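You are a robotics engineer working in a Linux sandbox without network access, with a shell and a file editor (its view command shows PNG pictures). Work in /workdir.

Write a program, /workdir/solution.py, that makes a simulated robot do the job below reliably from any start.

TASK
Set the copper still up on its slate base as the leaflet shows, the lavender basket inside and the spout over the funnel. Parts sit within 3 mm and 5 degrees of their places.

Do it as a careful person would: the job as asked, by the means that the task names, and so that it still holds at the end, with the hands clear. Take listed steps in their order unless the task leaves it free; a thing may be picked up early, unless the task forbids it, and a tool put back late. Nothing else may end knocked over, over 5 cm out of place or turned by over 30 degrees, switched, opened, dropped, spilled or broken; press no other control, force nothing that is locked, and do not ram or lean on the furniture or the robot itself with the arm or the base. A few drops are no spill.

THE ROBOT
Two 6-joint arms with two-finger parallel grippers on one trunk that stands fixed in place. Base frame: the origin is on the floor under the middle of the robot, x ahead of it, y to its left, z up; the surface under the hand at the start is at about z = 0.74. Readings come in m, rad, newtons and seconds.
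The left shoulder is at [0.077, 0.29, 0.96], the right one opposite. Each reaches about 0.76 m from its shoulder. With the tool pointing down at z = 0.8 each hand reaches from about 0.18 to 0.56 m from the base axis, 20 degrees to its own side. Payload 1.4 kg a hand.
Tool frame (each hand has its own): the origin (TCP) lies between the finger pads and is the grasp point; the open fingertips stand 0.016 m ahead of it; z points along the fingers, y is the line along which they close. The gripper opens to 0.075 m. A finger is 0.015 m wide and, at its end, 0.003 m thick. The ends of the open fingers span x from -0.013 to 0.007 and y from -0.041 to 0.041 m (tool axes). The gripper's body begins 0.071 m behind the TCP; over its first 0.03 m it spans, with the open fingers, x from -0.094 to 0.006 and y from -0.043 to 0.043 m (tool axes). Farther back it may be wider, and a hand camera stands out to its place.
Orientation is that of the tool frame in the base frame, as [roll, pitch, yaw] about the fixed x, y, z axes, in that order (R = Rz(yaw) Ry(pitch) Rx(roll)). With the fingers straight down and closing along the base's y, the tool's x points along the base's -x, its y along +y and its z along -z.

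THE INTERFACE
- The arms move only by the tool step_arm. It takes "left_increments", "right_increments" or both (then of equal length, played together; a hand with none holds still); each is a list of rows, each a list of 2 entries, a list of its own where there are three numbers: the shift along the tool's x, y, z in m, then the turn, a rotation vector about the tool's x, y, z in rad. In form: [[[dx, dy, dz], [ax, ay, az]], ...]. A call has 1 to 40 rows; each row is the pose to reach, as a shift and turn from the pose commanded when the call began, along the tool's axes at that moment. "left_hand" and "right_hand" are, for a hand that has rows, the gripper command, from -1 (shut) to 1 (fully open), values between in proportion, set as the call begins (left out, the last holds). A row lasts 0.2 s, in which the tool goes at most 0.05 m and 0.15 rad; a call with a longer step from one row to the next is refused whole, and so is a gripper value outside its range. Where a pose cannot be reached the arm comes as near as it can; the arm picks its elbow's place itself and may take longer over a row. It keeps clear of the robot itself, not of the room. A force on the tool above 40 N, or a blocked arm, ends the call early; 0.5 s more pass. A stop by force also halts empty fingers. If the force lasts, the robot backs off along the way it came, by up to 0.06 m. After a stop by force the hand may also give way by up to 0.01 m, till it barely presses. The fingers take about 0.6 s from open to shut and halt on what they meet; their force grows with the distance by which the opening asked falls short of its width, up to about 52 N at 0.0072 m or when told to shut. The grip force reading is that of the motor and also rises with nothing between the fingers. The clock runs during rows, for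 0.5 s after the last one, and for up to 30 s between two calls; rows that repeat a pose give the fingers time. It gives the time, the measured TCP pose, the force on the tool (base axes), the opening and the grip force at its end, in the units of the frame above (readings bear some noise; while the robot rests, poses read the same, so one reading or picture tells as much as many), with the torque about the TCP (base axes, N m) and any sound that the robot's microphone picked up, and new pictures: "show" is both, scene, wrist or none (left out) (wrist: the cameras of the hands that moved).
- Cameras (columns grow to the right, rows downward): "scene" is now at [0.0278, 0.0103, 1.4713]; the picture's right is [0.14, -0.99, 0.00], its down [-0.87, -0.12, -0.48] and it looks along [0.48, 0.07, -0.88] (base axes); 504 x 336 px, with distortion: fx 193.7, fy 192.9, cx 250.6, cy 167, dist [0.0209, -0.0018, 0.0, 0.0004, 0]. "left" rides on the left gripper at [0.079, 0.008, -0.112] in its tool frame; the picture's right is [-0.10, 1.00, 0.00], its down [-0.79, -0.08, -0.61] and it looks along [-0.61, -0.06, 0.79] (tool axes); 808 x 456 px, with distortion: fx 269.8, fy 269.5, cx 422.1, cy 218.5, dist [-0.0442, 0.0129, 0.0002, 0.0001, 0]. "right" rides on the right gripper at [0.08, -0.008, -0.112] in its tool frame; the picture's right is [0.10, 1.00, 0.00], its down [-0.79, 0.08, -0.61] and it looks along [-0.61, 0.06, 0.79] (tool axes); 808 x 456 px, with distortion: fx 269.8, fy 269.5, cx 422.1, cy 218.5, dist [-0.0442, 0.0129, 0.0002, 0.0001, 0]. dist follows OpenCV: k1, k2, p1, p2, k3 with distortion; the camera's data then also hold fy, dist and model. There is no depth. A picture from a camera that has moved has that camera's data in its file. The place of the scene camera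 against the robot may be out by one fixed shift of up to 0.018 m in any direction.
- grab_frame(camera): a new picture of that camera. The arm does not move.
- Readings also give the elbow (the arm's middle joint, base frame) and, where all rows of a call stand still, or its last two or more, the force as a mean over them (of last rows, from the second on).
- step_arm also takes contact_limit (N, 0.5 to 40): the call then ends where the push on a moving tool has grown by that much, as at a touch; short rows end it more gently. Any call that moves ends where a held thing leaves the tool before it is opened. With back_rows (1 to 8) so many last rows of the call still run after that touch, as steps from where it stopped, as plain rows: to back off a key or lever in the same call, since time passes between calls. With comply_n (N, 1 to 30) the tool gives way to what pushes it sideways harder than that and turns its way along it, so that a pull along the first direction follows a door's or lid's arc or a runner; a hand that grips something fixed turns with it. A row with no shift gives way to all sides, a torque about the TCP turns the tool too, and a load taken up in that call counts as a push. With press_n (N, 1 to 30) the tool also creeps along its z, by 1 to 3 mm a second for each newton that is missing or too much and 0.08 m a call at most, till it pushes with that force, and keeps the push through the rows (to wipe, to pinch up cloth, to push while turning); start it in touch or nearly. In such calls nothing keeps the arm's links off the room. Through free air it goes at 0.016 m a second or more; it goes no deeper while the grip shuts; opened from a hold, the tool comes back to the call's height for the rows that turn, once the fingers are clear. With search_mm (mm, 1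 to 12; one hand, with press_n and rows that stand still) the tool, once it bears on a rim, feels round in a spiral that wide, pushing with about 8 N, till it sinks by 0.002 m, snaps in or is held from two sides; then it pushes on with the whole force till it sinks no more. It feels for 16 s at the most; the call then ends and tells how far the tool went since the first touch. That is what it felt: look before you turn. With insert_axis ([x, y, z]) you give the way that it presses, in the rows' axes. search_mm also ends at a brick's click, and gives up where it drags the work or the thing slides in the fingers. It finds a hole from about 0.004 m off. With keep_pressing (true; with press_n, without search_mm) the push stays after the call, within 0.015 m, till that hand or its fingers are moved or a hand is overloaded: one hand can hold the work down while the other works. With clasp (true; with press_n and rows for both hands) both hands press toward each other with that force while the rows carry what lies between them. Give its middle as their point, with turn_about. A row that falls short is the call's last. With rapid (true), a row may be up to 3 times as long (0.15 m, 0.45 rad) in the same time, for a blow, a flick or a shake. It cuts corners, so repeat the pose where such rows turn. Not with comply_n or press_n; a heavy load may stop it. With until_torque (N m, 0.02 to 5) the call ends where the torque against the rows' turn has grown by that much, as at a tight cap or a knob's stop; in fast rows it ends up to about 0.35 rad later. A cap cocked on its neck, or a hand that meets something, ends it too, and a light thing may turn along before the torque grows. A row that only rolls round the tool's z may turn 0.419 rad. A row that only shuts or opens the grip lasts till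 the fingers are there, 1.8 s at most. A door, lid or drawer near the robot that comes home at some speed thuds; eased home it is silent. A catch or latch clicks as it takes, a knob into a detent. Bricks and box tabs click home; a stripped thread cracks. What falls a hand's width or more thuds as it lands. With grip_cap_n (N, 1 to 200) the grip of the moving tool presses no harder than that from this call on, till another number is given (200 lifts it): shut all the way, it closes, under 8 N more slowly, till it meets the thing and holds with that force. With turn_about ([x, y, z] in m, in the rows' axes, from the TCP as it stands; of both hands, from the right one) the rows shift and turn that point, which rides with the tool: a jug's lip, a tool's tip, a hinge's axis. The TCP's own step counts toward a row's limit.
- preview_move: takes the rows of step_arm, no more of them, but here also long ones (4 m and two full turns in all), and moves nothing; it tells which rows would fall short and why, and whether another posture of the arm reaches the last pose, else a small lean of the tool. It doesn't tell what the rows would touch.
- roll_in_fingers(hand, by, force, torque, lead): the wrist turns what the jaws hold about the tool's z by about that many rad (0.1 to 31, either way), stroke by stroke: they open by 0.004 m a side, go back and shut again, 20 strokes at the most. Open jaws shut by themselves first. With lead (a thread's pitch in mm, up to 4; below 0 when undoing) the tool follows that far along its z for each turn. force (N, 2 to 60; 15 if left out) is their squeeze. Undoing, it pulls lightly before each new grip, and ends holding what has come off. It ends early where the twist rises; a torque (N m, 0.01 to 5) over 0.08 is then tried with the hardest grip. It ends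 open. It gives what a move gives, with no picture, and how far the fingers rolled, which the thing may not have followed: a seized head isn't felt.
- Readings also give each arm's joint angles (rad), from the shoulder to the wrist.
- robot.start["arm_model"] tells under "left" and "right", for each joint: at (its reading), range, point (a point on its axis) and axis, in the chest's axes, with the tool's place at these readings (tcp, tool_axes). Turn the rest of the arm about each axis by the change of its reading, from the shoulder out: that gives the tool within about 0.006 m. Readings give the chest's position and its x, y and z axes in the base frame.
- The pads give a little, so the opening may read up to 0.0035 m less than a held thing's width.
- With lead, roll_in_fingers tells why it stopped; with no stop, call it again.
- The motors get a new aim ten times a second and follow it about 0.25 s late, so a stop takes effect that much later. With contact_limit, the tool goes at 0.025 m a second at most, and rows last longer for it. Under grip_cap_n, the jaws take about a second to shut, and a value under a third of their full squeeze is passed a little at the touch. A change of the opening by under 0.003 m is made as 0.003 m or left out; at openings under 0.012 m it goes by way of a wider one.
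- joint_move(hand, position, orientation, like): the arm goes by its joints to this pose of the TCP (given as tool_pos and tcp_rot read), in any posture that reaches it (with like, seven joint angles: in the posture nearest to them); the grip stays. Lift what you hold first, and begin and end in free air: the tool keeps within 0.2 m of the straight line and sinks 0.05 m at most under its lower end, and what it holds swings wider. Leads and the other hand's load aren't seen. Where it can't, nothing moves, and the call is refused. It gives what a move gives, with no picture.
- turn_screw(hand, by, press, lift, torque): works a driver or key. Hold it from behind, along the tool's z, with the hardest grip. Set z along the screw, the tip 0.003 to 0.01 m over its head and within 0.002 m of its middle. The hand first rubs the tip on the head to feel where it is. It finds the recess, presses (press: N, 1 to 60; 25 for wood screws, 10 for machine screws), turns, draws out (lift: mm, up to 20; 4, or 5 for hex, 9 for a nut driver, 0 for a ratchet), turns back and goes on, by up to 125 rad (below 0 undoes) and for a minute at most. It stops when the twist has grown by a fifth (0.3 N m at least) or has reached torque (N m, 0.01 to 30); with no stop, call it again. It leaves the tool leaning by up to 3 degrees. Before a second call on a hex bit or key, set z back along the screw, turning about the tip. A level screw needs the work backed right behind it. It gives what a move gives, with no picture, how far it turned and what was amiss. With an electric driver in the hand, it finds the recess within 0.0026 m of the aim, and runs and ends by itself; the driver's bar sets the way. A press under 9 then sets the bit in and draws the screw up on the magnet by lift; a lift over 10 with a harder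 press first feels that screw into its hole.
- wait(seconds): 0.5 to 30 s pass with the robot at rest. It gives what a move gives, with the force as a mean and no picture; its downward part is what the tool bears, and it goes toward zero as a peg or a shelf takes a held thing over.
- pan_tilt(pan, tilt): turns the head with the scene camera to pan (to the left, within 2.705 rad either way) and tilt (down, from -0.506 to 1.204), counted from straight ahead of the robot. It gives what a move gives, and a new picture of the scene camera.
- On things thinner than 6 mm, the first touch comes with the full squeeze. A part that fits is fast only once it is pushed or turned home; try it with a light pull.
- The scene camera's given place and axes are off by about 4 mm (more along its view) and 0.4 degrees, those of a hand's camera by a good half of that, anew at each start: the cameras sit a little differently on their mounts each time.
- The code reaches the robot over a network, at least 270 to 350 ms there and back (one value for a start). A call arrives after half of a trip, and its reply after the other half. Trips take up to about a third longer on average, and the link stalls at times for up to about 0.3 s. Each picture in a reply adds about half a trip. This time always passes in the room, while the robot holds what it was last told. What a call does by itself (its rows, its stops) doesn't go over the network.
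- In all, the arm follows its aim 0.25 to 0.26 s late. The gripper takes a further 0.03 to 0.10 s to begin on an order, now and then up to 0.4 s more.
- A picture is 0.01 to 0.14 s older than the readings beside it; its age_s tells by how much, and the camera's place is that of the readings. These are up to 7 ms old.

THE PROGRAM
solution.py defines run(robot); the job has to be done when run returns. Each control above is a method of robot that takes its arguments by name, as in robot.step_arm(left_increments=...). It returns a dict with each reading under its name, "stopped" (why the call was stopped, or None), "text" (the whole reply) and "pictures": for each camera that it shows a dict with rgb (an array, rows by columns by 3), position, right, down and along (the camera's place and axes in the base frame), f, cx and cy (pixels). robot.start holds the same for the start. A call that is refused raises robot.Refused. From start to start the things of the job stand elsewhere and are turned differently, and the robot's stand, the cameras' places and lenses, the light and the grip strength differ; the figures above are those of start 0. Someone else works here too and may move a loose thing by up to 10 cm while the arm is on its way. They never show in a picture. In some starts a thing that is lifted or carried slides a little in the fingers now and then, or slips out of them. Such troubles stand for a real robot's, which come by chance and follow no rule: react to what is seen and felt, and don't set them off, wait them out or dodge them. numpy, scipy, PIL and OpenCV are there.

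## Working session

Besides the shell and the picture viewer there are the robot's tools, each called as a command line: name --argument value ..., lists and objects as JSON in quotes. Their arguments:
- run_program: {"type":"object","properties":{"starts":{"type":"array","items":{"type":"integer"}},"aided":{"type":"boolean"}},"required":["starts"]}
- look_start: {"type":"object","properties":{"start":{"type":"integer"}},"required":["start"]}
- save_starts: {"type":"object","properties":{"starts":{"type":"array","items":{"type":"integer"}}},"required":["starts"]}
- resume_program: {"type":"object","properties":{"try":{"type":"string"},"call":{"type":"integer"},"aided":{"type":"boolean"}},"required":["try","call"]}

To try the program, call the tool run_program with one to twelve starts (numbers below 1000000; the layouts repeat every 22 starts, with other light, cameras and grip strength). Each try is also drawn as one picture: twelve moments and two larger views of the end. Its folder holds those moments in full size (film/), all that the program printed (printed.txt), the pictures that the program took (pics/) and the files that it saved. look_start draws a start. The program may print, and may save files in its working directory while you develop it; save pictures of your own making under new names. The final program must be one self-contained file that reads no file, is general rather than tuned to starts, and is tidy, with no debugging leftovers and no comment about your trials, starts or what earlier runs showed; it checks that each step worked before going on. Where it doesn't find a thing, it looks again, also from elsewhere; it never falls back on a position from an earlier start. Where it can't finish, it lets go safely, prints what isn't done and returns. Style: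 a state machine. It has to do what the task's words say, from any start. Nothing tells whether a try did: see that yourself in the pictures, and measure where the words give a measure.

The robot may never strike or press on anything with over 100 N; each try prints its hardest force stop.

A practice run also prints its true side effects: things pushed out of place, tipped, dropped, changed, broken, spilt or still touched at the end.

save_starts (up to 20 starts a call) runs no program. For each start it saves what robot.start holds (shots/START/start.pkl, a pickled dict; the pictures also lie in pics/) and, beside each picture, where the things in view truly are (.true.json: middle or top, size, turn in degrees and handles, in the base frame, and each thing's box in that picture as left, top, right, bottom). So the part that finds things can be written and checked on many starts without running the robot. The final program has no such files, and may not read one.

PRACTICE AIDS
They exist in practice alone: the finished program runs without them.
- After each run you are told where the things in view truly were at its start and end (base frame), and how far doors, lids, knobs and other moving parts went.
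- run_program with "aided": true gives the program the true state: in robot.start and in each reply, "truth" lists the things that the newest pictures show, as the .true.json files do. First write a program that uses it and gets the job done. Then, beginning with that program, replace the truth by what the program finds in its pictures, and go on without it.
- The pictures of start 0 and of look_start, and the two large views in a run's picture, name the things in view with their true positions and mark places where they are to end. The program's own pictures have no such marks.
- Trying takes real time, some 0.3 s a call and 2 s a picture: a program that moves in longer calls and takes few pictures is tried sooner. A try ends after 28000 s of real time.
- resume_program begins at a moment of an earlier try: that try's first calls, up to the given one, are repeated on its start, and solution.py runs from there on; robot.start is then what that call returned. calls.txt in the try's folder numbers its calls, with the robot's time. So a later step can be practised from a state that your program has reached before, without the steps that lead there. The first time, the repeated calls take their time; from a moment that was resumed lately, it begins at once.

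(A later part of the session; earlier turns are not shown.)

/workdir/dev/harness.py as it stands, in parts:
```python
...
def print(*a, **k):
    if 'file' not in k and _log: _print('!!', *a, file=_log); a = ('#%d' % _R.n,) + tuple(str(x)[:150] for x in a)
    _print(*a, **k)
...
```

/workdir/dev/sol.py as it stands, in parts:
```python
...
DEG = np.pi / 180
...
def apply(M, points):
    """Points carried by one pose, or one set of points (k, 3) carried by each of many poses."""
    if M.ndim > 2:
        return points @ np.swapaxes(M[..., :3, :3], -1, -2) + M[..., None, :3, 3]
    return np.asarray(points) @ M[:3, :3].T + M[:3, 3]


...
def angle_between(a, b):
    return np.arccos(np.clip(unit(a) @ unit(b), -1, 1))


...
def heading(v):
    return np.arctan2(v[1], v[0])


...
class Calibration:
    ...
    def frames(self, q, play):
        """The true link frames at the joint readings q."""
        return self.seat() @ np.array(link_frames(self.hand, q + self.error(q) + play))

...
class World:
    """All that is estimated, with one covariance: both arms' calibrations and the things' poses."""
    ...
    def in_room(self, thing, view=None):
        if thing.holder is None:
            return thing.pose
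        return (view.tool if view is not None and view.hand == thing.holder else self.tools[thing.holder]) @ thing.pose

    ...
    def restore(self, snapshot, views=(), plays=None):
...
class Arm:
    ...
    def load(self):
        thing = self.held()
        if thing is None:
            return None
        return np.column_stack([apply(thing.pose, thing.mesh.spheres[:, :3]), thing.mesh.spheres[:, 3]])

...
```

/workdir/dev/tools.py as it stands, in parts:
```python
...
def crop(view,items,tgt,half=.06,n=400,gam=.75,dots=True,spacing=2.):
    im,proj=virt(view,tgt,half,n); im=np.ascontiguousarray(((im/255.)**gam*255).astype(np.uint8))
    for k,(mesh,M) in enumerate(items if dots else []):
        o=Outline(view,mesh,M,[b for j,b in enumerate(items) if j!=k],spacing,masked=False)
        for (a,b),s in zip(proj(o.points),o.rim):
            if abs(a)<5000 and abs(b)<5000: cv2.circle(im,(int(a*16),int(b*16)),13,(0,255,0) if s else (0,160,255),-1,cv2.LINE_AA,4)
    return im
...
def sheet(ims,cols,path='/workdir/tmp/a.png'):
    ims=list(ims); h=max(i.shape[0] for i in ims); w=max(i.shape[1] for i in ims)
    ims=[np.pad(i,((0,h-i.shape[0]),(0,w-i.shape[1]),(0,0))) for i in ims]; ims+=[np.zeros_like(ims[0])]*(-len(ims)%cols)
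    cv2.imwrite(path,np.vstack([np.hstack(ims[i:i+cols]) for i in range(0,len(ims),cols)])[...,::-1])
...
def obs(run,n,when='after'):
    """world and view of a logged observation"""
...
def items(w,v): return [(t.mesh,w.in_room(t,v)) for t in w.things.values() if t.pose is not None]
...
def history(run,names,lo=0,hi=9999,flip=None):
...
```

run_program --starts '[5,7,10,12,14,16,18,20]' --aided true

```text
start 5: the program ran to its end; ended at 453 s after 173 calls; force stops 0; side effects: none; picture: runs/021_start5/film.png
truly, at the start (base frame, m): slate still base middle [0.39, -0.042, 0.753], turned -93.0 degrees; spirit burner middle [0.443, 0.171, 0.762], turned 166.0 degrees; wide iron stand middle [0.374, 0.317, 0.77], turned 95.0 degrees; copper boiler middle [0.528, 0.329, 0.778], turned -62.0 degrees; lavender basket middle [0.56, 0.0, 0.769], turned -40.0 degrees; onion dome middle [0.556, 0.189, 0.781], turned -97.0 degrees; small glass flask middle [0.272, -0.108, 0.768], turned -105.0 degrees; enamel funnel middle [0.272, 0.11, 0.757], turned -24.0 degrees; tall iron stand middle [0.375, -0.374, 0.785], turned 16.0 degrees; cooling pot middle [0.571, -0.391, 0.785], turned 139.0 degrees; swan neck pipe middle [0.503, -0.269, 0.786], turned -180.0 degrees; thermometer middle [0.503, -0.146, 0.749], turned -176.0 degrees; drilled oak block middle [0.436, -0.269, 0.762], turned -180.0 degrees; address label middle [0.31, 0.46, 0.815], turned -90.0 degrees; label feeder middle [0.336, 0.46, 0.777], turned -90.0 degrees; leaflet middle [0.727, -0.08, 0.873], turned -91.0 degrees
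truly, at the end (base frame, m): slate still base middle [0.39, -0.042, 0.753], turned -93.0 degrees; spirit burner middle [0.394, 0.05, 0.78], turned 148.0 degrees; wide iron stand middle [0.394, 0.05, 0.788], turned 87.0 degrees; copper boiler middle [0.395, 0.05, 0.848], turned -109.0 degrees; onion dome middle [0.394, 0.05, 0.913], turned -114.0 degrees; small glass flask middle [0.384, -0.163, 0.786], turned -122.0 degrees; enamel funnel middle [0.385, -0.163, 0.817], turned -57.0 degrees; tall iron stand middle [0.389, -0.09, 0.803], turned 87.0 degrees; cooling pot middle [0.388, -0.106, 0.885], turned -93.0 degrees; swan neck pipe middle [0.392, -0.019, 0.956], turned -92.0 degrees; thermometer middle [0.395, 0.051, 1.012], turned 144.0 degrees; address label middle [0.31, 0.46, 0.815], turned -90.0 degrees; label feeder middle [0.336, 0.46, 0.777], turned -90.0 degrees; drilled oak block middle [0.436, -0.269, 0.762], turned 180.0 degrees; brown carton right bottom flap middle [0.288, 0.65, 0.744], turned to -0.0 degrees (shut 90.0, open 0.0); brown carton back bottom flap middle [0.284, 0.685, 0.751], turned to 0.0 degrees (shut 90.0, open 0.0)
truly, parts that move: brown carton right wall turns from 90 (shut) to 0 (open) degrees: 2 at the start, 2 to 2 on the way, 2 at the end; brown carton right bottom flap turns from 90 (shut) to 0 (open) degrees: -0 at the start, -0 to -0 on the way, -0 at the end; brown carton back bottom flap turns from 90 (shut) to 0 (open) degrees: 0 at the start, 0 to 0 on the way, 0 at the end; brown carton right top flap turns from 90 (shut) to 0 (open) degrees: -0 at the start, -0 to -0 on the way, -0 at the end; brown carton back wall turns from 90 (shut) to 0 (open) degrees: 178 at the start, 178 to 178 on the way, 178 at the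 end
#172 The still is set up.
TRUE over 2.6mm/3deg:

start 7: the program ran to its end; ended at 559 s after 212 calls; force stops 0; side effects: none; picture: runs/021_start7/film.png
truly, at the start (base frame, m): slate still base middle [0.301, 0.053, 0.753], turned -101.0 degrees; spirit burner middle [0.459, 0.13, 0.762], turned 159.0 degrees; wide iron stand middle [0.378, 0.399, 0.77], turned 178.0 degrees; copper boiler middle [0.536, 0.408, 0.778], turned -84.0 degrees; lavender basket middle [0.312, 0.296, 0.769], turned -103.0 degrees; onion dome middle [0.466, 0.271, 0.781], turned -81.0 degrees; small glass flask middle [0.351, -0.281, 0.768], turned -89.0 degrees; enamel funnel middle [0.483, 0.0, 0.757], turned 84.0 degrees; tall iron stand middle [0.245, -0.281, 0.785], turned -175.0 degrees; cooling pot middle [0.457, -0.274, 0.785], turned 173.0 degrees; swan neck pipe middle [0.435, -0.172, 0.786], turned 180.0 degrees; thermometer middle [0.459, -0.117, 0.749], turned -90.0 degrees; address label middle [0.26, 0.56, 0.815], turned -90.0 degrees; drilled oak block middle [0.368, -0.172, 0.762], turned -180.0 degrees; label feeder middle [0.286, 0.56, 0.777], turned -90.0 degrees; leaflet middle [0.662, -0.077, 0.873], turned -88.0 degrees
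truly, at the end (base frame, m): slate still base middle [0.301, 0.053, 0.753], turned -101.0 degrees; wide iron stand middle [0.319, 0.143, 0.788], turned 169.0 degrees; copper boiler middle [0.318, 0.144, 0.848], turned -121.0 degrees; onion dome middle [0.318, 0.144, 0.913], turned -106.0 degrees; small glass flask middle [0.278, -0.064, 0.786], turned -52.0 degrees; enamel funnel middle [0.278, -0.065, 0.817], turned 64.0 degrees; tall iron stand middle [0.291, 0.006, 0.803], turned 169.0 degrees; cooling pot middle [0.288, -0.01, 0.885], turned -101.0 degrees; swan neck pipe middle [0.304, 0.076, 0.956], turned -101.0 degrees; thermometer middle [0.318, 0.145, 1.012], turned -157.0 degrees; address label middle [0.26, 0.56, 0.815], turned -90.0 degrees; label feeder middle [0.286, 0.56, 0.777], turned -90.0 degrees; drilled oak block middle [0.367, -0.172, 0.762], turned -180.0 degrees; brown carton back bottom flap middle [0.234, 0.785, 0.751], turned to 0.0 degrees (shut 90.0, open 0.0); brown carton back wall middle [0.323, 0.785, 0.751], turned to 178.0 degrees (shut 90.0, open 0.0)
truly, parts that move: brown carton right bottom flap turns from 90 (shut) to 0 (open) degrees: -0 at the start, -0 to -0 on the way, -0 at the end; brown carton right wall turns from 90 (shut) to 0 (open) degrees: 2 at the start, 2 to 2 on the way, 2 at the end; brown carton back top flap turns from 90 (shut) to 0 (open) degrees: 0 at the start, 0 to 0 on the way, 0 at the end; brown carton back bottom flap turns from 90 (shut) to 0 (open) degrees: 0 at the start, 0 to 0 on the way, 0 at the end; brown carton back wall turns from 90 (shut) to 0 (open) degrees: 178 at the start, 178 to 178 on the way, 178 at the end
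#169 pipe: it does not sit in its place
#188 thermometer: things are not as they were
#211 The still is set up.
TRUE over 2.6mm/3deg:

start 10: the program ran to its end; ended at 582 s after 211 calls; force stops 0; side effects: none; picture: runs/021_start10/film.png
truly, at the start (base frame, m): slate still base middle [0.355, 0.098, 0.753], turned -90.0 degrees; spirit burner middle [0.367, 0.338, 0.762], turned -25.0 degrees; wide iron stand middle [0.354, 0.459, 0.77], turned 104.0 degrees; copper boiler middle [0.496, 0.481, 0.778], turned -88.0 degrees; lavender basket middle [0.237, 0.235, 0.769], turned 16.0 degrees; onion dome middle [0.49, 0.217, 0.781], turned -165.0 degrees; small glass flask middle [0.329, -0.195, 0.768], turned 0.0 degrees; enamel funnel middle [0.239, -0.032, 0.757], turned -169.0 degrees; tall iron stand middle [0.224, -0.241, 0.785], turned -96.0 degrees; cooling pot middle [0.536, -0.241, 0.785], turned -77.0 degrees; swan neck pipe middle [0.549, -0.136, 0.75], turned 117.0 degrees; thermometer middle [0.193, 0.099, 0.749], turned 119.0 degrees; drilled oak block middle [0.368, -0.122, 0.762], turned -180.0 degrees; leaflet middle [0.657, 0.099, 0.873], turned -90.0 degrees
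truly, at the end (base frame, m): slate still base middle [0.355, 0.098, 0.753], turned -90.0 degrees; spirit burner middle [0.355, 0.189, 0.78], turned -56.0 degrees; wide iron stand middle [0.355, 0.189, 0.788], turned 91.0 degrees; copper boiler middle [0.355, 0.188, 0.848], turned -135.0 degrees; onion dome middle [0.354, 0.189, 0.913], turned -167.0 degrees; small glass flask middle [0.355, -0.021, 0.786], turned 15.0 degrees; enamel funnel middle [0.355, -0.021, 0.817], turned 177.0 degrees; tall iron stand middle [0.355, 0.05, 0.803], turned -90.0 degrees; cooling pot middle [0.354, 0.033, 0.885], turned -91.0 degrees; swan neck pipe middle [0.354, 0.119, 0.956], turned -91.0 degrees; thermometer middle [0.355, 0.189, 1.012], turned 63.0 degrees; address label middle [0.26, 0.61, 0.815], turned -90.0 degrees; label feeder middle [0.286, 0.61, 0.777], turned -90.0 degrees; drilled oak block middle [0.368, -0.122, 0.762], turned -180.0 degrees
truly, parts that move: brown carton right bottom flap turns from 90 (shut) to 0 (open) degrees: -0 at the start, -0 to -0 on the way, -0 at the end; brown carton right wall turns from 90 (shut) to 0 (open) degrees: 2 at the start, 2 to 2 on the way, 2 at the end; brown carton right top flap turns from 90 (shut) to 0 (open) degrees: -0 at the start, -0 to -0 on the way, -0 at the end; brown carton back wall turns from 90 (shut) to 0 (open) degrees: 178 at the start, 178 to 178 on the way, 178 at the end; brown carton back top flap turns from 90 (shut) to 0 (open) degrees: 0 at the start, 0 to 0 on the way, 0 at the end
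#166 pipe: the right arm was halted: stopped in row 4 (right hand): the held thing left the tool; the commanded pose is now the measured one
#210 The still is set up.
TRUE over 2.6mm/3deg: boil(3,0,-0|0,0) bask(3,0,-0|0,0)

start 12: the program ran to its end; ended at 468 s after 176 calls; force stops 0; side effects: none; picture: runs/021_start12/film.png
truly, at the start (base frame, m): slate still base middle [0.403, 0.031, 0.753], turned -92.0 degrees; spirit burner middle [0.266, 0.2, 0.762], turned 64.0 degrees; wide iron stand middle [0.38, 0.331, 0.77], turned -58.0 degrees; copper boiler middle [0.603, 0.391, 0.778], turned 42.0 degrees; lavender basket middle [0.264, 0.069, 0.769], turned -5.0 degrees; onion dome middle [0.544, 0.081, 0.781], turned 4.0 degrees; small glass flask middle [0.583, -0.102, 0.768], turned 28.0 degrees; enamel funnel middle [0.267, -0.05, 0.757], turned 171.0 degrees; tall iron stand middle [0.368, -0.261, 0.785], turned -98.0 degrees; cooling pot middle [0.518, -0.272, 0.785], turned -85.0 degrees; swan neck pipe middle [0.485, -0.172, 0.786], turned 180.0 degrees; thermometer middle [0.551, -0.034, 0.749], turned 107.0 degrees; drilled oak block middle [0.418, -0.172, 0.762], turned -180.0 degrees; address label middle [0.31, 0.56, 0.815], turned -90.0 degrees; leaflet middle [0.732, 0.036, 0.873], turned -90.0 degrees; label feeder middle [0.336, 0.56, 0.777], turned -90.0 degrees
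truly, at the end (base frame, m): slate still base middle [0.403, 0.031, 0.753], turned -92.0 degrees; spirit burner middle [0.406, 0.124, 0.78], turned 62.0 degrees; wide iron stand middle [0.406, 0.123, 0.788], turned -92.0 degrees; copper boiler middle [0.406, 0.123, 0.848], turned 9.0 degrees; onion dome middle [0.406, 0.123, 0.913], turned 3.0 degrees; small glass flask middle [0.4, -0.088, 0.786], turned 41.0 degrees; enamel funnel middle [0.4, -0.088, 0.817], turned 154.0 degrees; tall iron stand middle [0.403, -0.017, 0.803], turned -92.0 degrees; cooling pot middle [0.402, -0.033, 0.885], turned -91.0 degrees; swan neck pipe middle [0.405, 0.053, 0.956], turned -92.0 degrees; thermometer middle [0.406, 0.123, 1.012], turned 144.0 degrees; address label middle [0.31, 0.56, 0.815], turned -90.0 degrees; label feeder middle [0.336, 0.56, 0.777], turned -90.0 degrees; drilled oak block middle [0.417, -0.172, 0.762], turned 180.0 degrees; brown carton back bottom flap middle [0.284, 0.785, 0.751], turned to 0.0 degrees (shut 90.0, open 0.0); brown carton back wall middle [0.373, 0.785, 0.751], turned to 178.0 degrees (shut 90.0, open 0.0)
truly, parts that move: brown carton back bottom flap turns from 90 (shut) to 0 (open) degrees: 0 at the start, 0 to 0 on the way, 0 at the end; brown carton right bottom flap turns from 90 (shut) to 0 (open) degrees: -0 at the start, -0 to -0 on the way, -0 at the end; brown carton right top flap turns from 90 (shut) to 0 (open) degrees: -0 at the start, -0 to -0 on the way, -0 at the end; brown carton right wall turns from 90 (shut) to 0 (open) degrees: 2 at the start, 2 to 2 on the way, 2 at the end; brown carton back wall turns from 90 (shut) to 0 (open) degrees: 178 at the start, 178 to 178 on the way, 178 at the end
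#175 The still is set up.
TRUE over 2.6mm/3deg:

start 14: the program ran to its end; ended at 547 s after 198 calls; force stops 0; side effects: none; picture: runs/021_start14/film.png
truly, at the start (base frame, m): slate still base middle [0.344, 0.034, 0.753], turned 2.0 degrees; spirit burner middle [0.405, 0.174, 0.762], turned 26.0 degrees; wide iron stand middle [0.217, 0.413, 0.77], turned -7.0 degrees; copper boiler middle [0.499, 0.476, 0.778], turned 93.0 degrees; lavender basket middle [0.278, 0.25, 0.769], turned 85.0 degrees; onion dome middle [0.368, 0.464, 0.781], turned -107.0 degrees; small glass flask middle [0.356, -0.238, 0.768], turned 14.0 degrees; enamel funnel middle [0.215, 0.151, 0.757], turned -122.0 degrees; tall iron stand middle [0.236, -0.231, 0.785], turned 108.0 degrees; cooling pot middle [0.514, -0.219, 0.785], turned 136.0 degrees; swan neck pipe middle [0.437, -0.107, 0.786], turned 179.0 degrees; thermometer middle [0.521, -0.046, 0.749], turned 95.0 degrees; drilled oak block middle [0.37, -0.105, 0.762], turned 179.0 degrees; leaflet middle [0.681, 0.093, 0.873], turned -89.0 degrees
truly, at the end (base frame, m): slate still base middle [0.344, 0.034, 0.753], turned 2.0 degrees; spirit burner middle [0.252, 0.03, 0.78], turned -2.0 degrees; wide iron stand middle [0.252, 0.031, 0.788], turned -88.0 degrees; copper boiler middle [0.253, 0.031, 0.848], turned 23.0 degrees; onion dome middle [0.253, 0.032, 0.913], turned 162.0 degrees; small glass flask middle [0.464, 0.038, 0.786], turned 75.0 degrees; enamel funnel middle [0.464, 0.037, 0.817], turned -75.0 degrees; tall iron stand middle [0.392, 0.036, 0.803], turned 92.0 degrees; cooling pot middle [0.41, 0.036, 0.885], turned 2.0 degrees; swan neck pipe middle [0.323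, 0.034, 0.956], turned 1.0 degrees; thermometer middle [0.254, 0.033, 1.012], turned 179.0 degrees; address label middle [0.26, 0.61, 0.815], turned -90.0 degrees; label feeder middle [0.286, 0.61, 0.777], turned -90.0 degrees; drilled oak block middle [0.37, -0.105, 0.762], turned 179.0 degrees; brown carton right bottom flap middle [0.238, 0.8, 0.744], turned to -0.0 degrees (shut 90.0, open 0.0)
truly, parts that move: brown carton right bottom flap turns from 90 (shut) to 0 (open) degrees: -0 at the start, -0 to -0 on the way, -0 at the end; brown carton right wall turns from 90 (shut) to 0 (open) degrees: 2 at the start, 2 to 2 on the way, 2 at the end; brown carton back bottom flap turns from 90 (shut) to 0 (open) degrees: 0 at the start, 0 to 0 on the way, 0 at the end; brown carton right top flap turns from 90 (shut) to 0 (open) degrees: -0 at the start, -0 to -0 on the way, -0 at the end
#197 The still is set up.
TRUE over 2.6mm/3deg: pipe(2,2,-0|-1,0) ther(3,2,0|0,0)

start 16: the program ran to its end; ended at 618 s after 231 calls; force stops 0; side effects: none; picture: runs/021_start16/film.png
truly, at the start (base frame, m): slate still base middle [0.326, -0.011, 0.753], turned 89.0 degrees; spirit burner middle [0.466, -0.007, 0.762], turned -111.0 degrees; wide iron stand middle [0.31, 0.322, 0.77], turned -179.0 degrees; copper boiler middle [0.645, 0.354, 0.778], turned 120.0 degrees; lavender basket middle [0.288, 0.204, 0.769], turned 20.0 degrees; onion dome middle [0.482, 0.138, 0.781], turned 174.0 degrees; small glass flask middle [0.394, -0.307, 0.768], turned 91.0 degrees; enamel funnel middle [0.215, 0.004, 0.757], turned -152.0 degrees; tall iron stand middle [0.273, -0.387, 0.785], turned -128.0 degrees; cooling pot middle [0.491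, -0.35, 0.785], turned 94.0 degrees; swan neck pipe middle [0.448, -0.229, 0.786], turned 179.0 degrees; thermometer middle [0.481, -0.14, 0.749], turned -89.0 degrees; drilled oak block middle [0.381, -0.228, 0.762], turned 179.0 degrees; leaflet middle [0.664, -0.071, 0.873], turned -91.0 degrees
truly, at the end (base frame, m): slate still base middle [0.326, -0.011, 0.753], turned 89.0 degrees; spirit burner middle [0.324, -0.104, 0.78], turned -127.0 degrees; wide iron stand middle [0.325, -0.103, 0.788], turned 89.0 degrees; copper boiler middle [0.324, -0.104, 0.848], turned 59.0 degrees; onion dome middle [0.325, -0.104, 0.913], turned 145.0 degrees; small glass flask middle [0.328, 0.109, 0.786], turned 150.0 degrees; enamel funnel middle [0.327, 0.108, 0.817], turned -119.0 degrees; tall iron stand middle [0.327, 0.037, 0.803], turned -90.0 degrees; cooling pot middle [0.33, 0.054, 0.885], turned 82.0 degrees; swan neck pipe middle [0.326, -0.033, 0.956], turned 89.0 degrees; thermometer middle [0.325, -0.103, 1.012], turned 123.0 degrees; address label middle [0.26, 0.51, 0.815], turned -90.0 degrees; label feeder middle [0.286, 0.51, 0.777], turned -90.0 degrees; drilled oak block middle [0.381, -0.228, 0.762], turned 179.0 degrees; brown carton right bottom flap middle [0.238, 0.7, 0.744], turned to -0.0 degrees (shut 90.0, open 0.0); brown carton back bottom flap middle [0.234, 0.735, 0.751], turned to 0.0 degrees (shut 90.0, open 0.0)
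truly, parts that move: brown carton back bottom flap turns from 90 (shut) to 0 (open) degrees: 0 at the start, 0 to 0 on the way, 0 at the end; brown carton right bottom flap turns from 90 (shut) to 0 (open) degrees: -0 at the start, -0 to -0 on the way, -0 at the end; brown carton right top flap turns from 90 (shut) to 0 (open) degrees: -0 at the start, -0 to -0 on the way, -0 at the end; brown carton right wall turns from 90 (shut) to 0 (open) degrees: 2 at the start, 2 to 2 on the way, 2 at the end; brown carton back wall turns from 90 (shut) to 0 (open) degrees: 178 at the start, 178 to 178 on the way, 178 at the end
#133 funnel: it does not sit in its place
#230 The still is set up.
TRUE over 2.6mm/3deg: pot(1,-1,0|-7,0)

start 18: the program ran to its end; ended at 653 s after 236 calls; force stops 0; side effects: none; picture: runs/021_start18/film.png
truly, at the start (base frame, m): slate still base middle [0.386, -0.025, 0.753], turned 38.0 degrees; spirit burner middle [0.234, 0.218, 0.762], turned -96.0 degrees; wide iron stand middle [0.351, 0.318, 0.77], turned 13.0 degrees; copper boiler middle [0.565, 0.36, 0.778], turned -147.0 degrees; lavender basket middle [0.345, 0.188, 0.769], turned -137.0 degrees; onion dome middle [0.506, 0.197, 0.781], turned -73.0 degrees; small glass flask middle [0.37, -0.314, 0.768], turned 171.0 degrees; enamel funnel middle [0.178, -0.155, 0.757], turned 91.0 degrees; tall iron stand middle [0.238, -0.325, 0.785], turned -13.0 degrees; cooling pot middle [0.522, -0.32, 0.785], turned -5.0 degrees; swan neck pipe middle [0.435, -0.222, 0.786], turned 180.0 degrees; thermometer middle [0.189, -0.231, 0.749], turned 1.0 degrees; drilled oak block middle [0.368, -0.222, 0.762], turned -180.0 degrees; leaflet middle [0.678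, 0.038, 0.873], turned -89.0 degrees
truly, at the end (base frame, m): slate still base middle [0.386, -0.025, 0.753], turned 38.0 degrees; spirit burner middle [0.314, -0.083, 0.78], turned -133.0 degrees; wide iron stand middle [0.313, -0.083, 0.788], turned -52.0 degrees; copper boiler middle [0.313, -0.084, 0.848], turned 148.0 degrees; onion dome middle [0.314, -0.083, 0.913], turned -113.0 degrees; small glass flask middle [0.48, 0.049, 0.786], turned 179.0 degrees; enamel funnel middle [0.481, 0.049, 0.817], turned 85.0 degrees; tall iron stand middle [0.423, 0.005, 0.803], turned 38.0 degrees; cooling pot middle [0.438, 0.015, 0.885], turned 31.0 degrees; swan neck pipe middle [0.369, -0.038, 0.956], turned 39.0 degrees; thermometer middle [0.189, -0.231, 0.749], turned 1.0 degrees; address label middle [0.26, 0.51, 0.815], turned -90.0 degrees; label feeder middle [0.286, 0.51, 0.777], turned -90.0 degrees; drilled oak block middle [0.367, -0.222, 0.762], turned -180.0 degrees; brown carton right bottom flap middle [0.238, 0.7, 0.744], turned to -0.0 degrees (shut 90.0, open 0.0); brown carton back bottom flap middle [0.234, 0.735, 0.751], turned to 0.0 degrees (shut 90.0, open 0.0)
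truly, parts that move: brown carton back bottom flap turns from 90 (shut) to 0 (open) degrees: 0 at the start, 0 to 0 on the way, 0 at the end; brown carton back wall turns from 90 (shut) to 0 (open) degrees: 178 at the start, 178 to 178 on the way, 178 at the end; brown carton right bottom flap turns from 90 (shut) to 0 (open) degrees: -0 at the start, -0 to -0 on the way, -0 at the end; brown carton right top flap turns from 90 (shut) to 0 (open) degrees: -0 at the start, -0 to -0 on the way, -0 at the end; brown carton right wall turns from 90 (shut) to 0 (open) degrees: 2 at the start, 2 to 2 on the way, 2 at the end
#192 pipe: it stays 9 mm above its seat
#200 pipe: it stays 7 mm above its seat
#224 thermometer: no grasp is within reach
#225 thermometer: no grasp is within reach
#226 thermometer: no grasp is within reach
#227 thermometer: no grasp is within reach
#228 thermometer: no grasp is within reach
#229 thermometer: no grasp is within reach
#230 thermometer: no grasp is within reach
#231 thermometer: no grasp is within reach
#232 thermometer: no grasp is within reach
#233 thermometer: no grasp is within reach
#234 thermometer: no grasp is within reach
#235 Not done: thermometer
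TRUE over 2.6mm/3deg: pot(1,2,0|-7,0) ther(-189,-41,-263|0,96)

start 20: the program ran to its end; ended at 825 s after 312 calls; force stops 0; side effects: none; picture: runs/021_start20/film.png
truly, at the start (base frame, m): slate still base middle [0.34, 0.04, 0.753], turned -92.0 degrees; spirit burner middle [0.37, 0.252, 0.762], turned 62.0 degrees; wide iron stand middle [0.275, 0.391, 0.77], turned 25.0 degrees; copper boiler middle [0.562, 0.419, 0.778], turned 14.0 degrees; lavender basket middle [0.404, 0.374, 0.769], turned -125.0 degrees; onion dome middle [0.494, 0.172, 0.781], turned -78.0 degrees; small glass flask middle [0.342, -0.296, 0.768], turned -3.0 degrees; enamel funnel middle [0.209, 0.079, 0.757], turned -12.0 degrees; tall iron stand middle [0.241, -0.278, 0.785], turned -90.0 degrees; cooling pot middle [0.529, -0.275, 0.785], turned 13.0 degrees; swan neck pipe middle [0.492, -0.013, 0.75], turned -76.0 degrees; thermometer middle [0.208, 0.004, 0.749], turned -168.0 degrees; drilled oak block middle [0.368, -0.172, 0.762], turned -180.0 degrees; leaflet middle [0.675, 0.05, 0.873], turned -89.0 degrees
truly, at the end (base frame, m): slate still base middle [0.34, 0.04, 0.753], turned -92.0 degrees; spirit burner middle [0.344, 0.131, 0.78], turned 45.0 degrees; wide iron stand middle [0.345, 0.132, 0.788], turned -2.0 degrees; copper boiler middle [0.347, 0.132, 0.848], turned -32.0 degrees; onion dome middle [0.347, 0.132, 0.913], turned -118.0 degrees; small glass flask middle [0.335, -0.079, 0.786], turned 40.0 degrees; enamel funnel middle [0.336, -0.078, 0.817], turned 70.0 degrees; tall iron stand middle [0.339, -0.009, 0.803], turned -92.0 degrees; cooling pot middle [0.338, -0.024, 0.885], turned -94.0 degrees; swan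 neck pipe middle [0.342, 0.063, 0.956], turned -93.0 degrees; thermometer middle [0.346, 0.133, 1.012], turned 134.0 degrees; address label middle [0.26, 0.56, 0.815], turned -90.0 degrees; label feeder middle [0.286, 0.56, 0.777], turned -90.0 degrees; drilled oak block middle [0.368, -0.172, 0.762], turned -180.0 degrees; brown carton back bottom flap middle [0.234, 0.785, 0.751], turned to 0.0 degrees (shut 90.0, open 0.0); brown carton back wall middle [0.323, 0.785, 0.751], turned to 178.0 degrees (shut 90.0, open 0.0)
truly, parts that move: brown carton back bottom flap turns from 90 (shut) to 0 (open) degrees: 0 at the start, 0 to 0 on the way, 0 at the end; brown carton right bottom flap turns from 90 (shut) to 0 (open) degrees: -0 at the start, -0 to -0 on the way, -0 at the end; brown carton right wall turns from 90 (shut) to 0 (open) degrees: 2 at the start, 2 to 2 on the way, 2 at the end; brown carton back wall turns from 90 (shut) to 0 (open) degrees: 178 at the start, 178 to 178 on the way, 178 at the end
#110 funnel: the fingers met something
#186 thermometer: the fingers met something
#193 thermometer: the right arm was halted: stopped in row 6 (right hand): the arm was blocked; the commanded pose is now the measured one
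#213 thermometer: the dome has left its place
#262 dome: it does not sit in its place
#311 The still is set up.
TRUE over 2.6mm/3deg: boil(1,4,-0|0,0) bask(1,3,-0|0,0) dome(1,4,0|0,0) ther(-0,3,0|0,0)
```

```bash
cd /workdir; cat > tmp/h1.py <<'E'
from tools import *
for r,names,lo,hi in (('021_start16',['pot'],160,240),('021_start18',['pot'],145,226)):
    print(r); history(r,names,lo,hi)
E
./py tmp/h1.py; grep -h "TRUE " runs/021_start*/log.txt | cut -c6-
```

```text
021_start16
163 r  | pot true [-336.1 -170.9   45. ] yaw 5 tilt 0 err [-1.   0.8  0.4] -0.7
164 r  | pot true [-336.1 -170.9   45. ] yaw 5 tilt 0 err [-1.   1.1  0.4] -0.7
165 r  | pot true [-336.1 -170.9   45. ] yaw 5 tilt 0 err [-1.1  1.2  0.2] -0.7
169 r  | pot* true [ 65.1  -2.9 164. ] yaw -7 tilt 0 err [0.2 3.  1.5] 7.0
176 r  | pot true [ 65.1  -2.9 145. ] yaw -7 tilt 0 err [0.  3.  0.5] 7.0
177 r  | pot true [ 65.1  -2.9 145. ] yaw -7 tilt 0 err [0.1 3.3 0.6] 7.1
178 r  | pot true [ 65.1  -2.9 145. ] yaw -7 tilt 0 err [0.1 3.1 0.6] 7.1
182 r  | pot true [ 65.1  -2.9 145. ] yaw -7 tilt 0 err [0.4 2.7 0.3] 7.0
188 r  | pot true [ 65.1  -2.9 145. ] yaw -7 tilt 0 err [0.5 2.6 0.1] 6.5
189 r  | pot true [ 65.1  -2.9 145. ] yaw -7 tilt 0 err [0.5 2.5 0.1] 6.7
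190 r  | pot true [ 65.1  -2.9 145. ] yaw -7 tilt 0 err [0.5 2.5 0.3] 6.7
196 r  | pot true [ 65.1  -2.9 145. ] yaw -7 tilt 0 err [0.5 2.5 0.3] 6.7
197 r  | pot true [ 65.1  -2.9 145. ] yaw -7 tilt 0 err [0.6 2.7 0.4] 6.7
203 r  | pot true [ 65.1  -2.9 145. ] yaw -7 tilt 0 err [0.5 2.8 0.4] 6.7
204 r  | pot true [ 65.1  -2.9 145. ] yaw -7 tilt 0 err [0.4 2.8 0.4] 6.7
205 r  | pot true [ 65.1  -2.9 145. ] yaw -7 tilt 0 err [0.5 2.8 0.4] 6.6
209 r  | pot true [ 65.1  -2.9 145. ] yaw -7 tilt 0 err [0.5 2.8 0.4] 6.6
215 r  | pot true [ 65.1  -2.9 145. ] yaw -7 tilt 0 err [0.5 2.9 0.5] 6.6
216 r  | pot true [ 65.1  -2.9 145. ] yaw -7 tilt 0 err [0.5 2.9 0.5] 6.6
217 r  | pot true [ 65.1  -2.9 145. ] yaw -7 tilt 0 err [0.5 2.9 0.5] 6.6
222 r  | pot true [ 65.1  -2.9 145. ] yaw -7 tilt 0 err [0.5 3.  0.4] 6.6
228 r  | pot true [ 65.1  -2.9 145. ] yaw -7 tilt 0 err [0.4 2.8 0.2] 6.6
229 r  | pot true [ 65.1  -2.9 145. ] yaw -7 tilt 0 err [0.2 3.  0.8] 6.7
021_start18
148 r  | pot true [ -74.5 -316.2   45. ] yaw -43 tilt 0 err [-0.8 -0.4  0.9] -0.8
149 r  | pot true [ -74.5 -316.2   45. ] yaw -43 tilt 0 err [-0.8 -0.6  0.7] -0.8
150 r  | pot true [ -74.5 -316.2   45. ] yaw -43 tilt 0 err [-0.6 -0.8  0.5] -0.8
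154 r  | pot* true [ 63.   -2.2 159. ] yaw -7 tilt 0 err [-0.1  2.1  1.9] 7.1
163 r  | pot true [ 64.8   0.1 145. ] yaw -7 tilt 0 err [-0.2  0.6  0.9] 7.0
164 r  | pot true [ 64.8   0.1 145. ] yaw -7 tilt 0 err [-0.3  0.7  0.9] 6.5
165 r  | pot true [ 64.8   0.1 145. ] yaw -7 tilt 0 err [-0.4  0.7  0.8] 6.5
171 r  | pot true [ 64.8   0.1 145. ] yaw -7 tilt 0 err [-0.4  0.7  0.8] 6.5
178 r  | pot true [ 64.8   0.1 145. ] yaw -7 tilt 0 err [-0.1  0.8  0.8] 6.6
180 l  | pot true [ 64.8   0.1 145. ] yaw -7 tilt 0 err [0.8 1.8 0.8] 6.5
181 l  | pot true [ 64.8   0.1 145. ] yaw -7 tilt 0 err [0.9 1.9 0.8] 6.5
187 l  | pot true [ 64.8   0.1 145. ] yaw -7 tilt 0 err [0.8 1.7 0.8] 6.6
188 l  | pot true [ 64.8   0.1 145. ] yaw -7 tilt 0 err [0.6 1.8 0.9] 6.5
196 l  | pot true [ 65.8  -1.9 145. ] yaw -7 tilt 0 err [-0.5  2.8  1.4] 6.5
203 l  | pot true [ 65.2  -2.7 145. ] yaw -7 tilt 0 err [0.  3.7 1.5] 6.5
209 l  | pot true [ 65.2  -2.7 145. ] yaw -7 tilt 0 err [0.1 3.7 1.6] 6.7
210 l  | pot true [ 65.2  -2.7 145. ] yaw -7 tilt 0 err [0.5 3.4 1.2] 6.6
211 l  | pot true [ 65.2  -2.7 145. ] yaw -7 tilt 0 err [0.7 3.4 0.9] 6.6
215 l  | pot true [ 65.2  -2.7 145. ] yaw -7 tilt 0 err [0.7 3.3 1. ] 6.6
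222 l  | pot true [ 65.6  -0.5 145. ] yaw -7 tilt 0 err [0.2 1.4 0.6] 6.6
224 r  | pot true [ 65.6  -0.5 145. ] yaw -7 tilt 0 err [0.  1.3 0.5] 6.6
225 r  | pot true [ 65.6  -0.5 145. ] yaw -7 tilt 0 err [-0.1  1.7  0.3] 6.6
226 r  | pot true [ 65.6  -0.5 145. ] yaw -7 tilt 0 err [-0.1  1.7  0.3] 6.6
burn(2,0,0|0,0) wide(2,0,0|1,0) boil(3,0,-0|0,0) bask(3,0,-0|0,0) dome(2,-1,0|0,0) flas(-1,0,0|0,0) funn(-1,0,0|0,0) tall(0,0,0|0,0) pot(0,-1,0|-1,0) pipe(2,0,-0|-1,0) ther(2,0,0|0,0)
burn(-0,-0,0|0,0) wide(1,-0,0|0,0) boil(1,-0,-0|0,0) bask(-0,1,-0|0,0) dome(1,-0,0|0,0) flas(-1,1,0|0,0) funn(-1,1,0|0,0) tall(0,2,0|0,0) pot(-1,1,0|1,0) pipe(1,1,-0|0,0) ther(1,-0,0|0,0)
burn(1,-1,0|0,0) wide(1,0,0|0,0) boil(2,0,-0|0,0) bask(1,0,-0|0,0) dome(2,1,0|0,0) flas(0,-0,0|0,0) funn(0,-1,0|0,0) tall(1,0,0|0,0) pot(1,-0,0|0,0) pipe(2,2,-0|-1,0) ther(3,2,0|0,0)
burn(-0,0,0|0,0) wide(1,-1,0|0,0) boil(-0,0,-0|0,0) bask(-1,-1,-0|0,0) dome(-0,-1,0|0,0) flas(0,0,0|0,0) funn(-1,1,0|0,0) tall(1,-0,0|1,0) pot(1,-1,0|-7,0) pipe(1,-0,-0|0,0) ther(1,-1,0|0,0)
burn(0,-1,0|0,0) wide(-0,-1,0|0,0) boil(-1,-2,-0|0,0) bask(-0,-1,-0|0,0) dome(0,-1,0|0,0) flas(-0,0,0|0,0) funn(1,-0,0|0,0) tall(0,1,0|0,0) pot(1,2,0|-7,0) pipe(1,-1,-0|1,0) ther(-189,-41,-263|0,96)
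burn(2,1,0|0,0) wide(1,2,0|0,0) boil(1,4,-0|0,0) bask(1,3,-0|0,0) dome(1,4,0|0,0) flas(-1,-1,0|0,0) funn(-2,0,0|0,0) tall(2,1,0|0,0) pot(-1,1,0|-2,0) pipe(-0,2,-0|-1,0) ther(-0,3,0|0,0)
burn(1,-1,0|0,0) wide(1,-1,0|0,0) boil(1,0,-0|0,0) bask(1,-1,-0|0,0) dome(1,-1,0|0,0) flas(1,0,0|0,0) funn(1,1,0|0,0) tall(0,2,0|0,0) pot(-1,1,0|0,0) pipe(-0,-0,-0|1,0) ther(-0,0,0|0,0)
burn(1,-0,0|0,0) wide(1,0,0|0,0) boil(0,-1,-0|0,0) bask(1,-1,-0|0,0) dome(0,-1,0|0,0) flas(-1,-0,0|0,0) funn(0,-0,0|0,0) tall(1,-1,0|0,0) pot(-0,-1,0|0,0) pipe(-0,-1,-0|0,0) ther(-1,-1,0|0,0)
```

```bash
cd /workdir && cat > tmp/h2.py <<'E'
from tools import *
for name in ('pot','wide stand','tall stand'):
  out=[]
  for r in sorted(glob.glob('runs/01[123]*/')+glob.glob('runs/02[1-9]*/')):
    last=None
    for f in sorted(glob.glob(r+'obs*.pkl')):
        o=pickle.load(open(f,'rb'))
        if o['name']!=name or 'q' not in o: continue
        M,holder=o['before'][2][name]
        if holder and last and name in o['truth'] and o['truth'][name]['tilt']<5 and r[5:8]>='021':
            w=World(); w.restore(o['after']); T=w.arms[holder].frames(o['q'],o['play'])[-1]; yaw=heading(T[:3,1])/DEG
            per=90 if 'stand' in name else 360; o45=45*('stand' in name)
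            planned=(yaw-heading((T@M)[:3,0])/DEG)%90; true=(yaw-o['truth'][name]['yaw']-o45)%90; est=(yaw-heading((T@o['after'][2][name][0])[:3,0])/DEG)%90
            out.append('%s plan %.1f true %.1f est %.1f lean %.0f'%(r[5:-1],planned,true,est,angle_between(T[:3,2],-Z)/DEG))
        last=not holder
  print(name,*out,sep='\n  ')
E
./py tmp/h2.py; cat > tmp/v4.py <<'E'
from tools import *
ims=[]
for r,n in (('021_start16',169),('021_start16',176),('021_start16',229),('021_start18',154),('021_start18',163),('021_start18',188)):
    w,v=obs(r,n); t=w.things['pot']
    ims.append(crop(v,items(w,v),apply(w.in_room(t,v),(.035,0,.04)),.075,380,dots=True,spacing=4))
sheet(ims,3)
E
./py tmp/v4.py
```

```text
pot
  021_start10 plan 59.9 true 67.4 est 67.2 lean 20
  021_start12 plan 75.1 true 75.1 est 76.0 lean 20
  021_start14 plan 59.9 true 66.6 est 66.9 lean 20
  021_start16 plan 59.9 true 67.1 est 59.9 lean 20
  021_start18 plan 15.0 true 22.2 est 15.0 lean 20
  021_start20 plan 75.0 true 72.9 est 72.0 lean 20
  021_start5 plan 75.1 true 75.3 est 74.3 lean 30
  021_start7 plan 60.3 true 67.2 est 66.5 lean 10
wide stand
  021_start10 plan 14.9 true 8.9 est 9.3 lean 0
  021_start12 plan 15.1 true 9.6 est 10.2 lean 0
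  021_start14 plan 15.2 true 9.8 est 10.1 lean 1
  021_start16 plan 45.1 true 39.2 est 39.4 lean 0
  021_start18 plan 45.0 true 33.4 est 33.8 lean 1
  021_start20 plan 75.0 true 81.3 est 81.8 lean 1
  021_start5 plan 60.0 true 65.0 est 64.5 lean 0
  021_start7 plan 14.9 true 8.5 est 8.6 lean 0
tall stand
  021_start10 plan 15.1 true 22.9 est 23.9 lean 10
  021_start12 plan 0.1 true 5.4 est 5.0 lean 10
  021_start14 plan 0.1 true 4.0 est 4.4 lean 10
  021_start16 plan 15.1 true 10.2 est 10.6 lean 11
  021_start18 plan 0.1 true 86.8 est 86.7 lean 20
  021_start20 plan 89.8 true 6.1 est 5.5 lean 10
  021_start5 plan 0.2 true 80.6 est 80.9 lean 1
  021_start7 plan 89.8 true 8.0 est 7.7 lean 0
```

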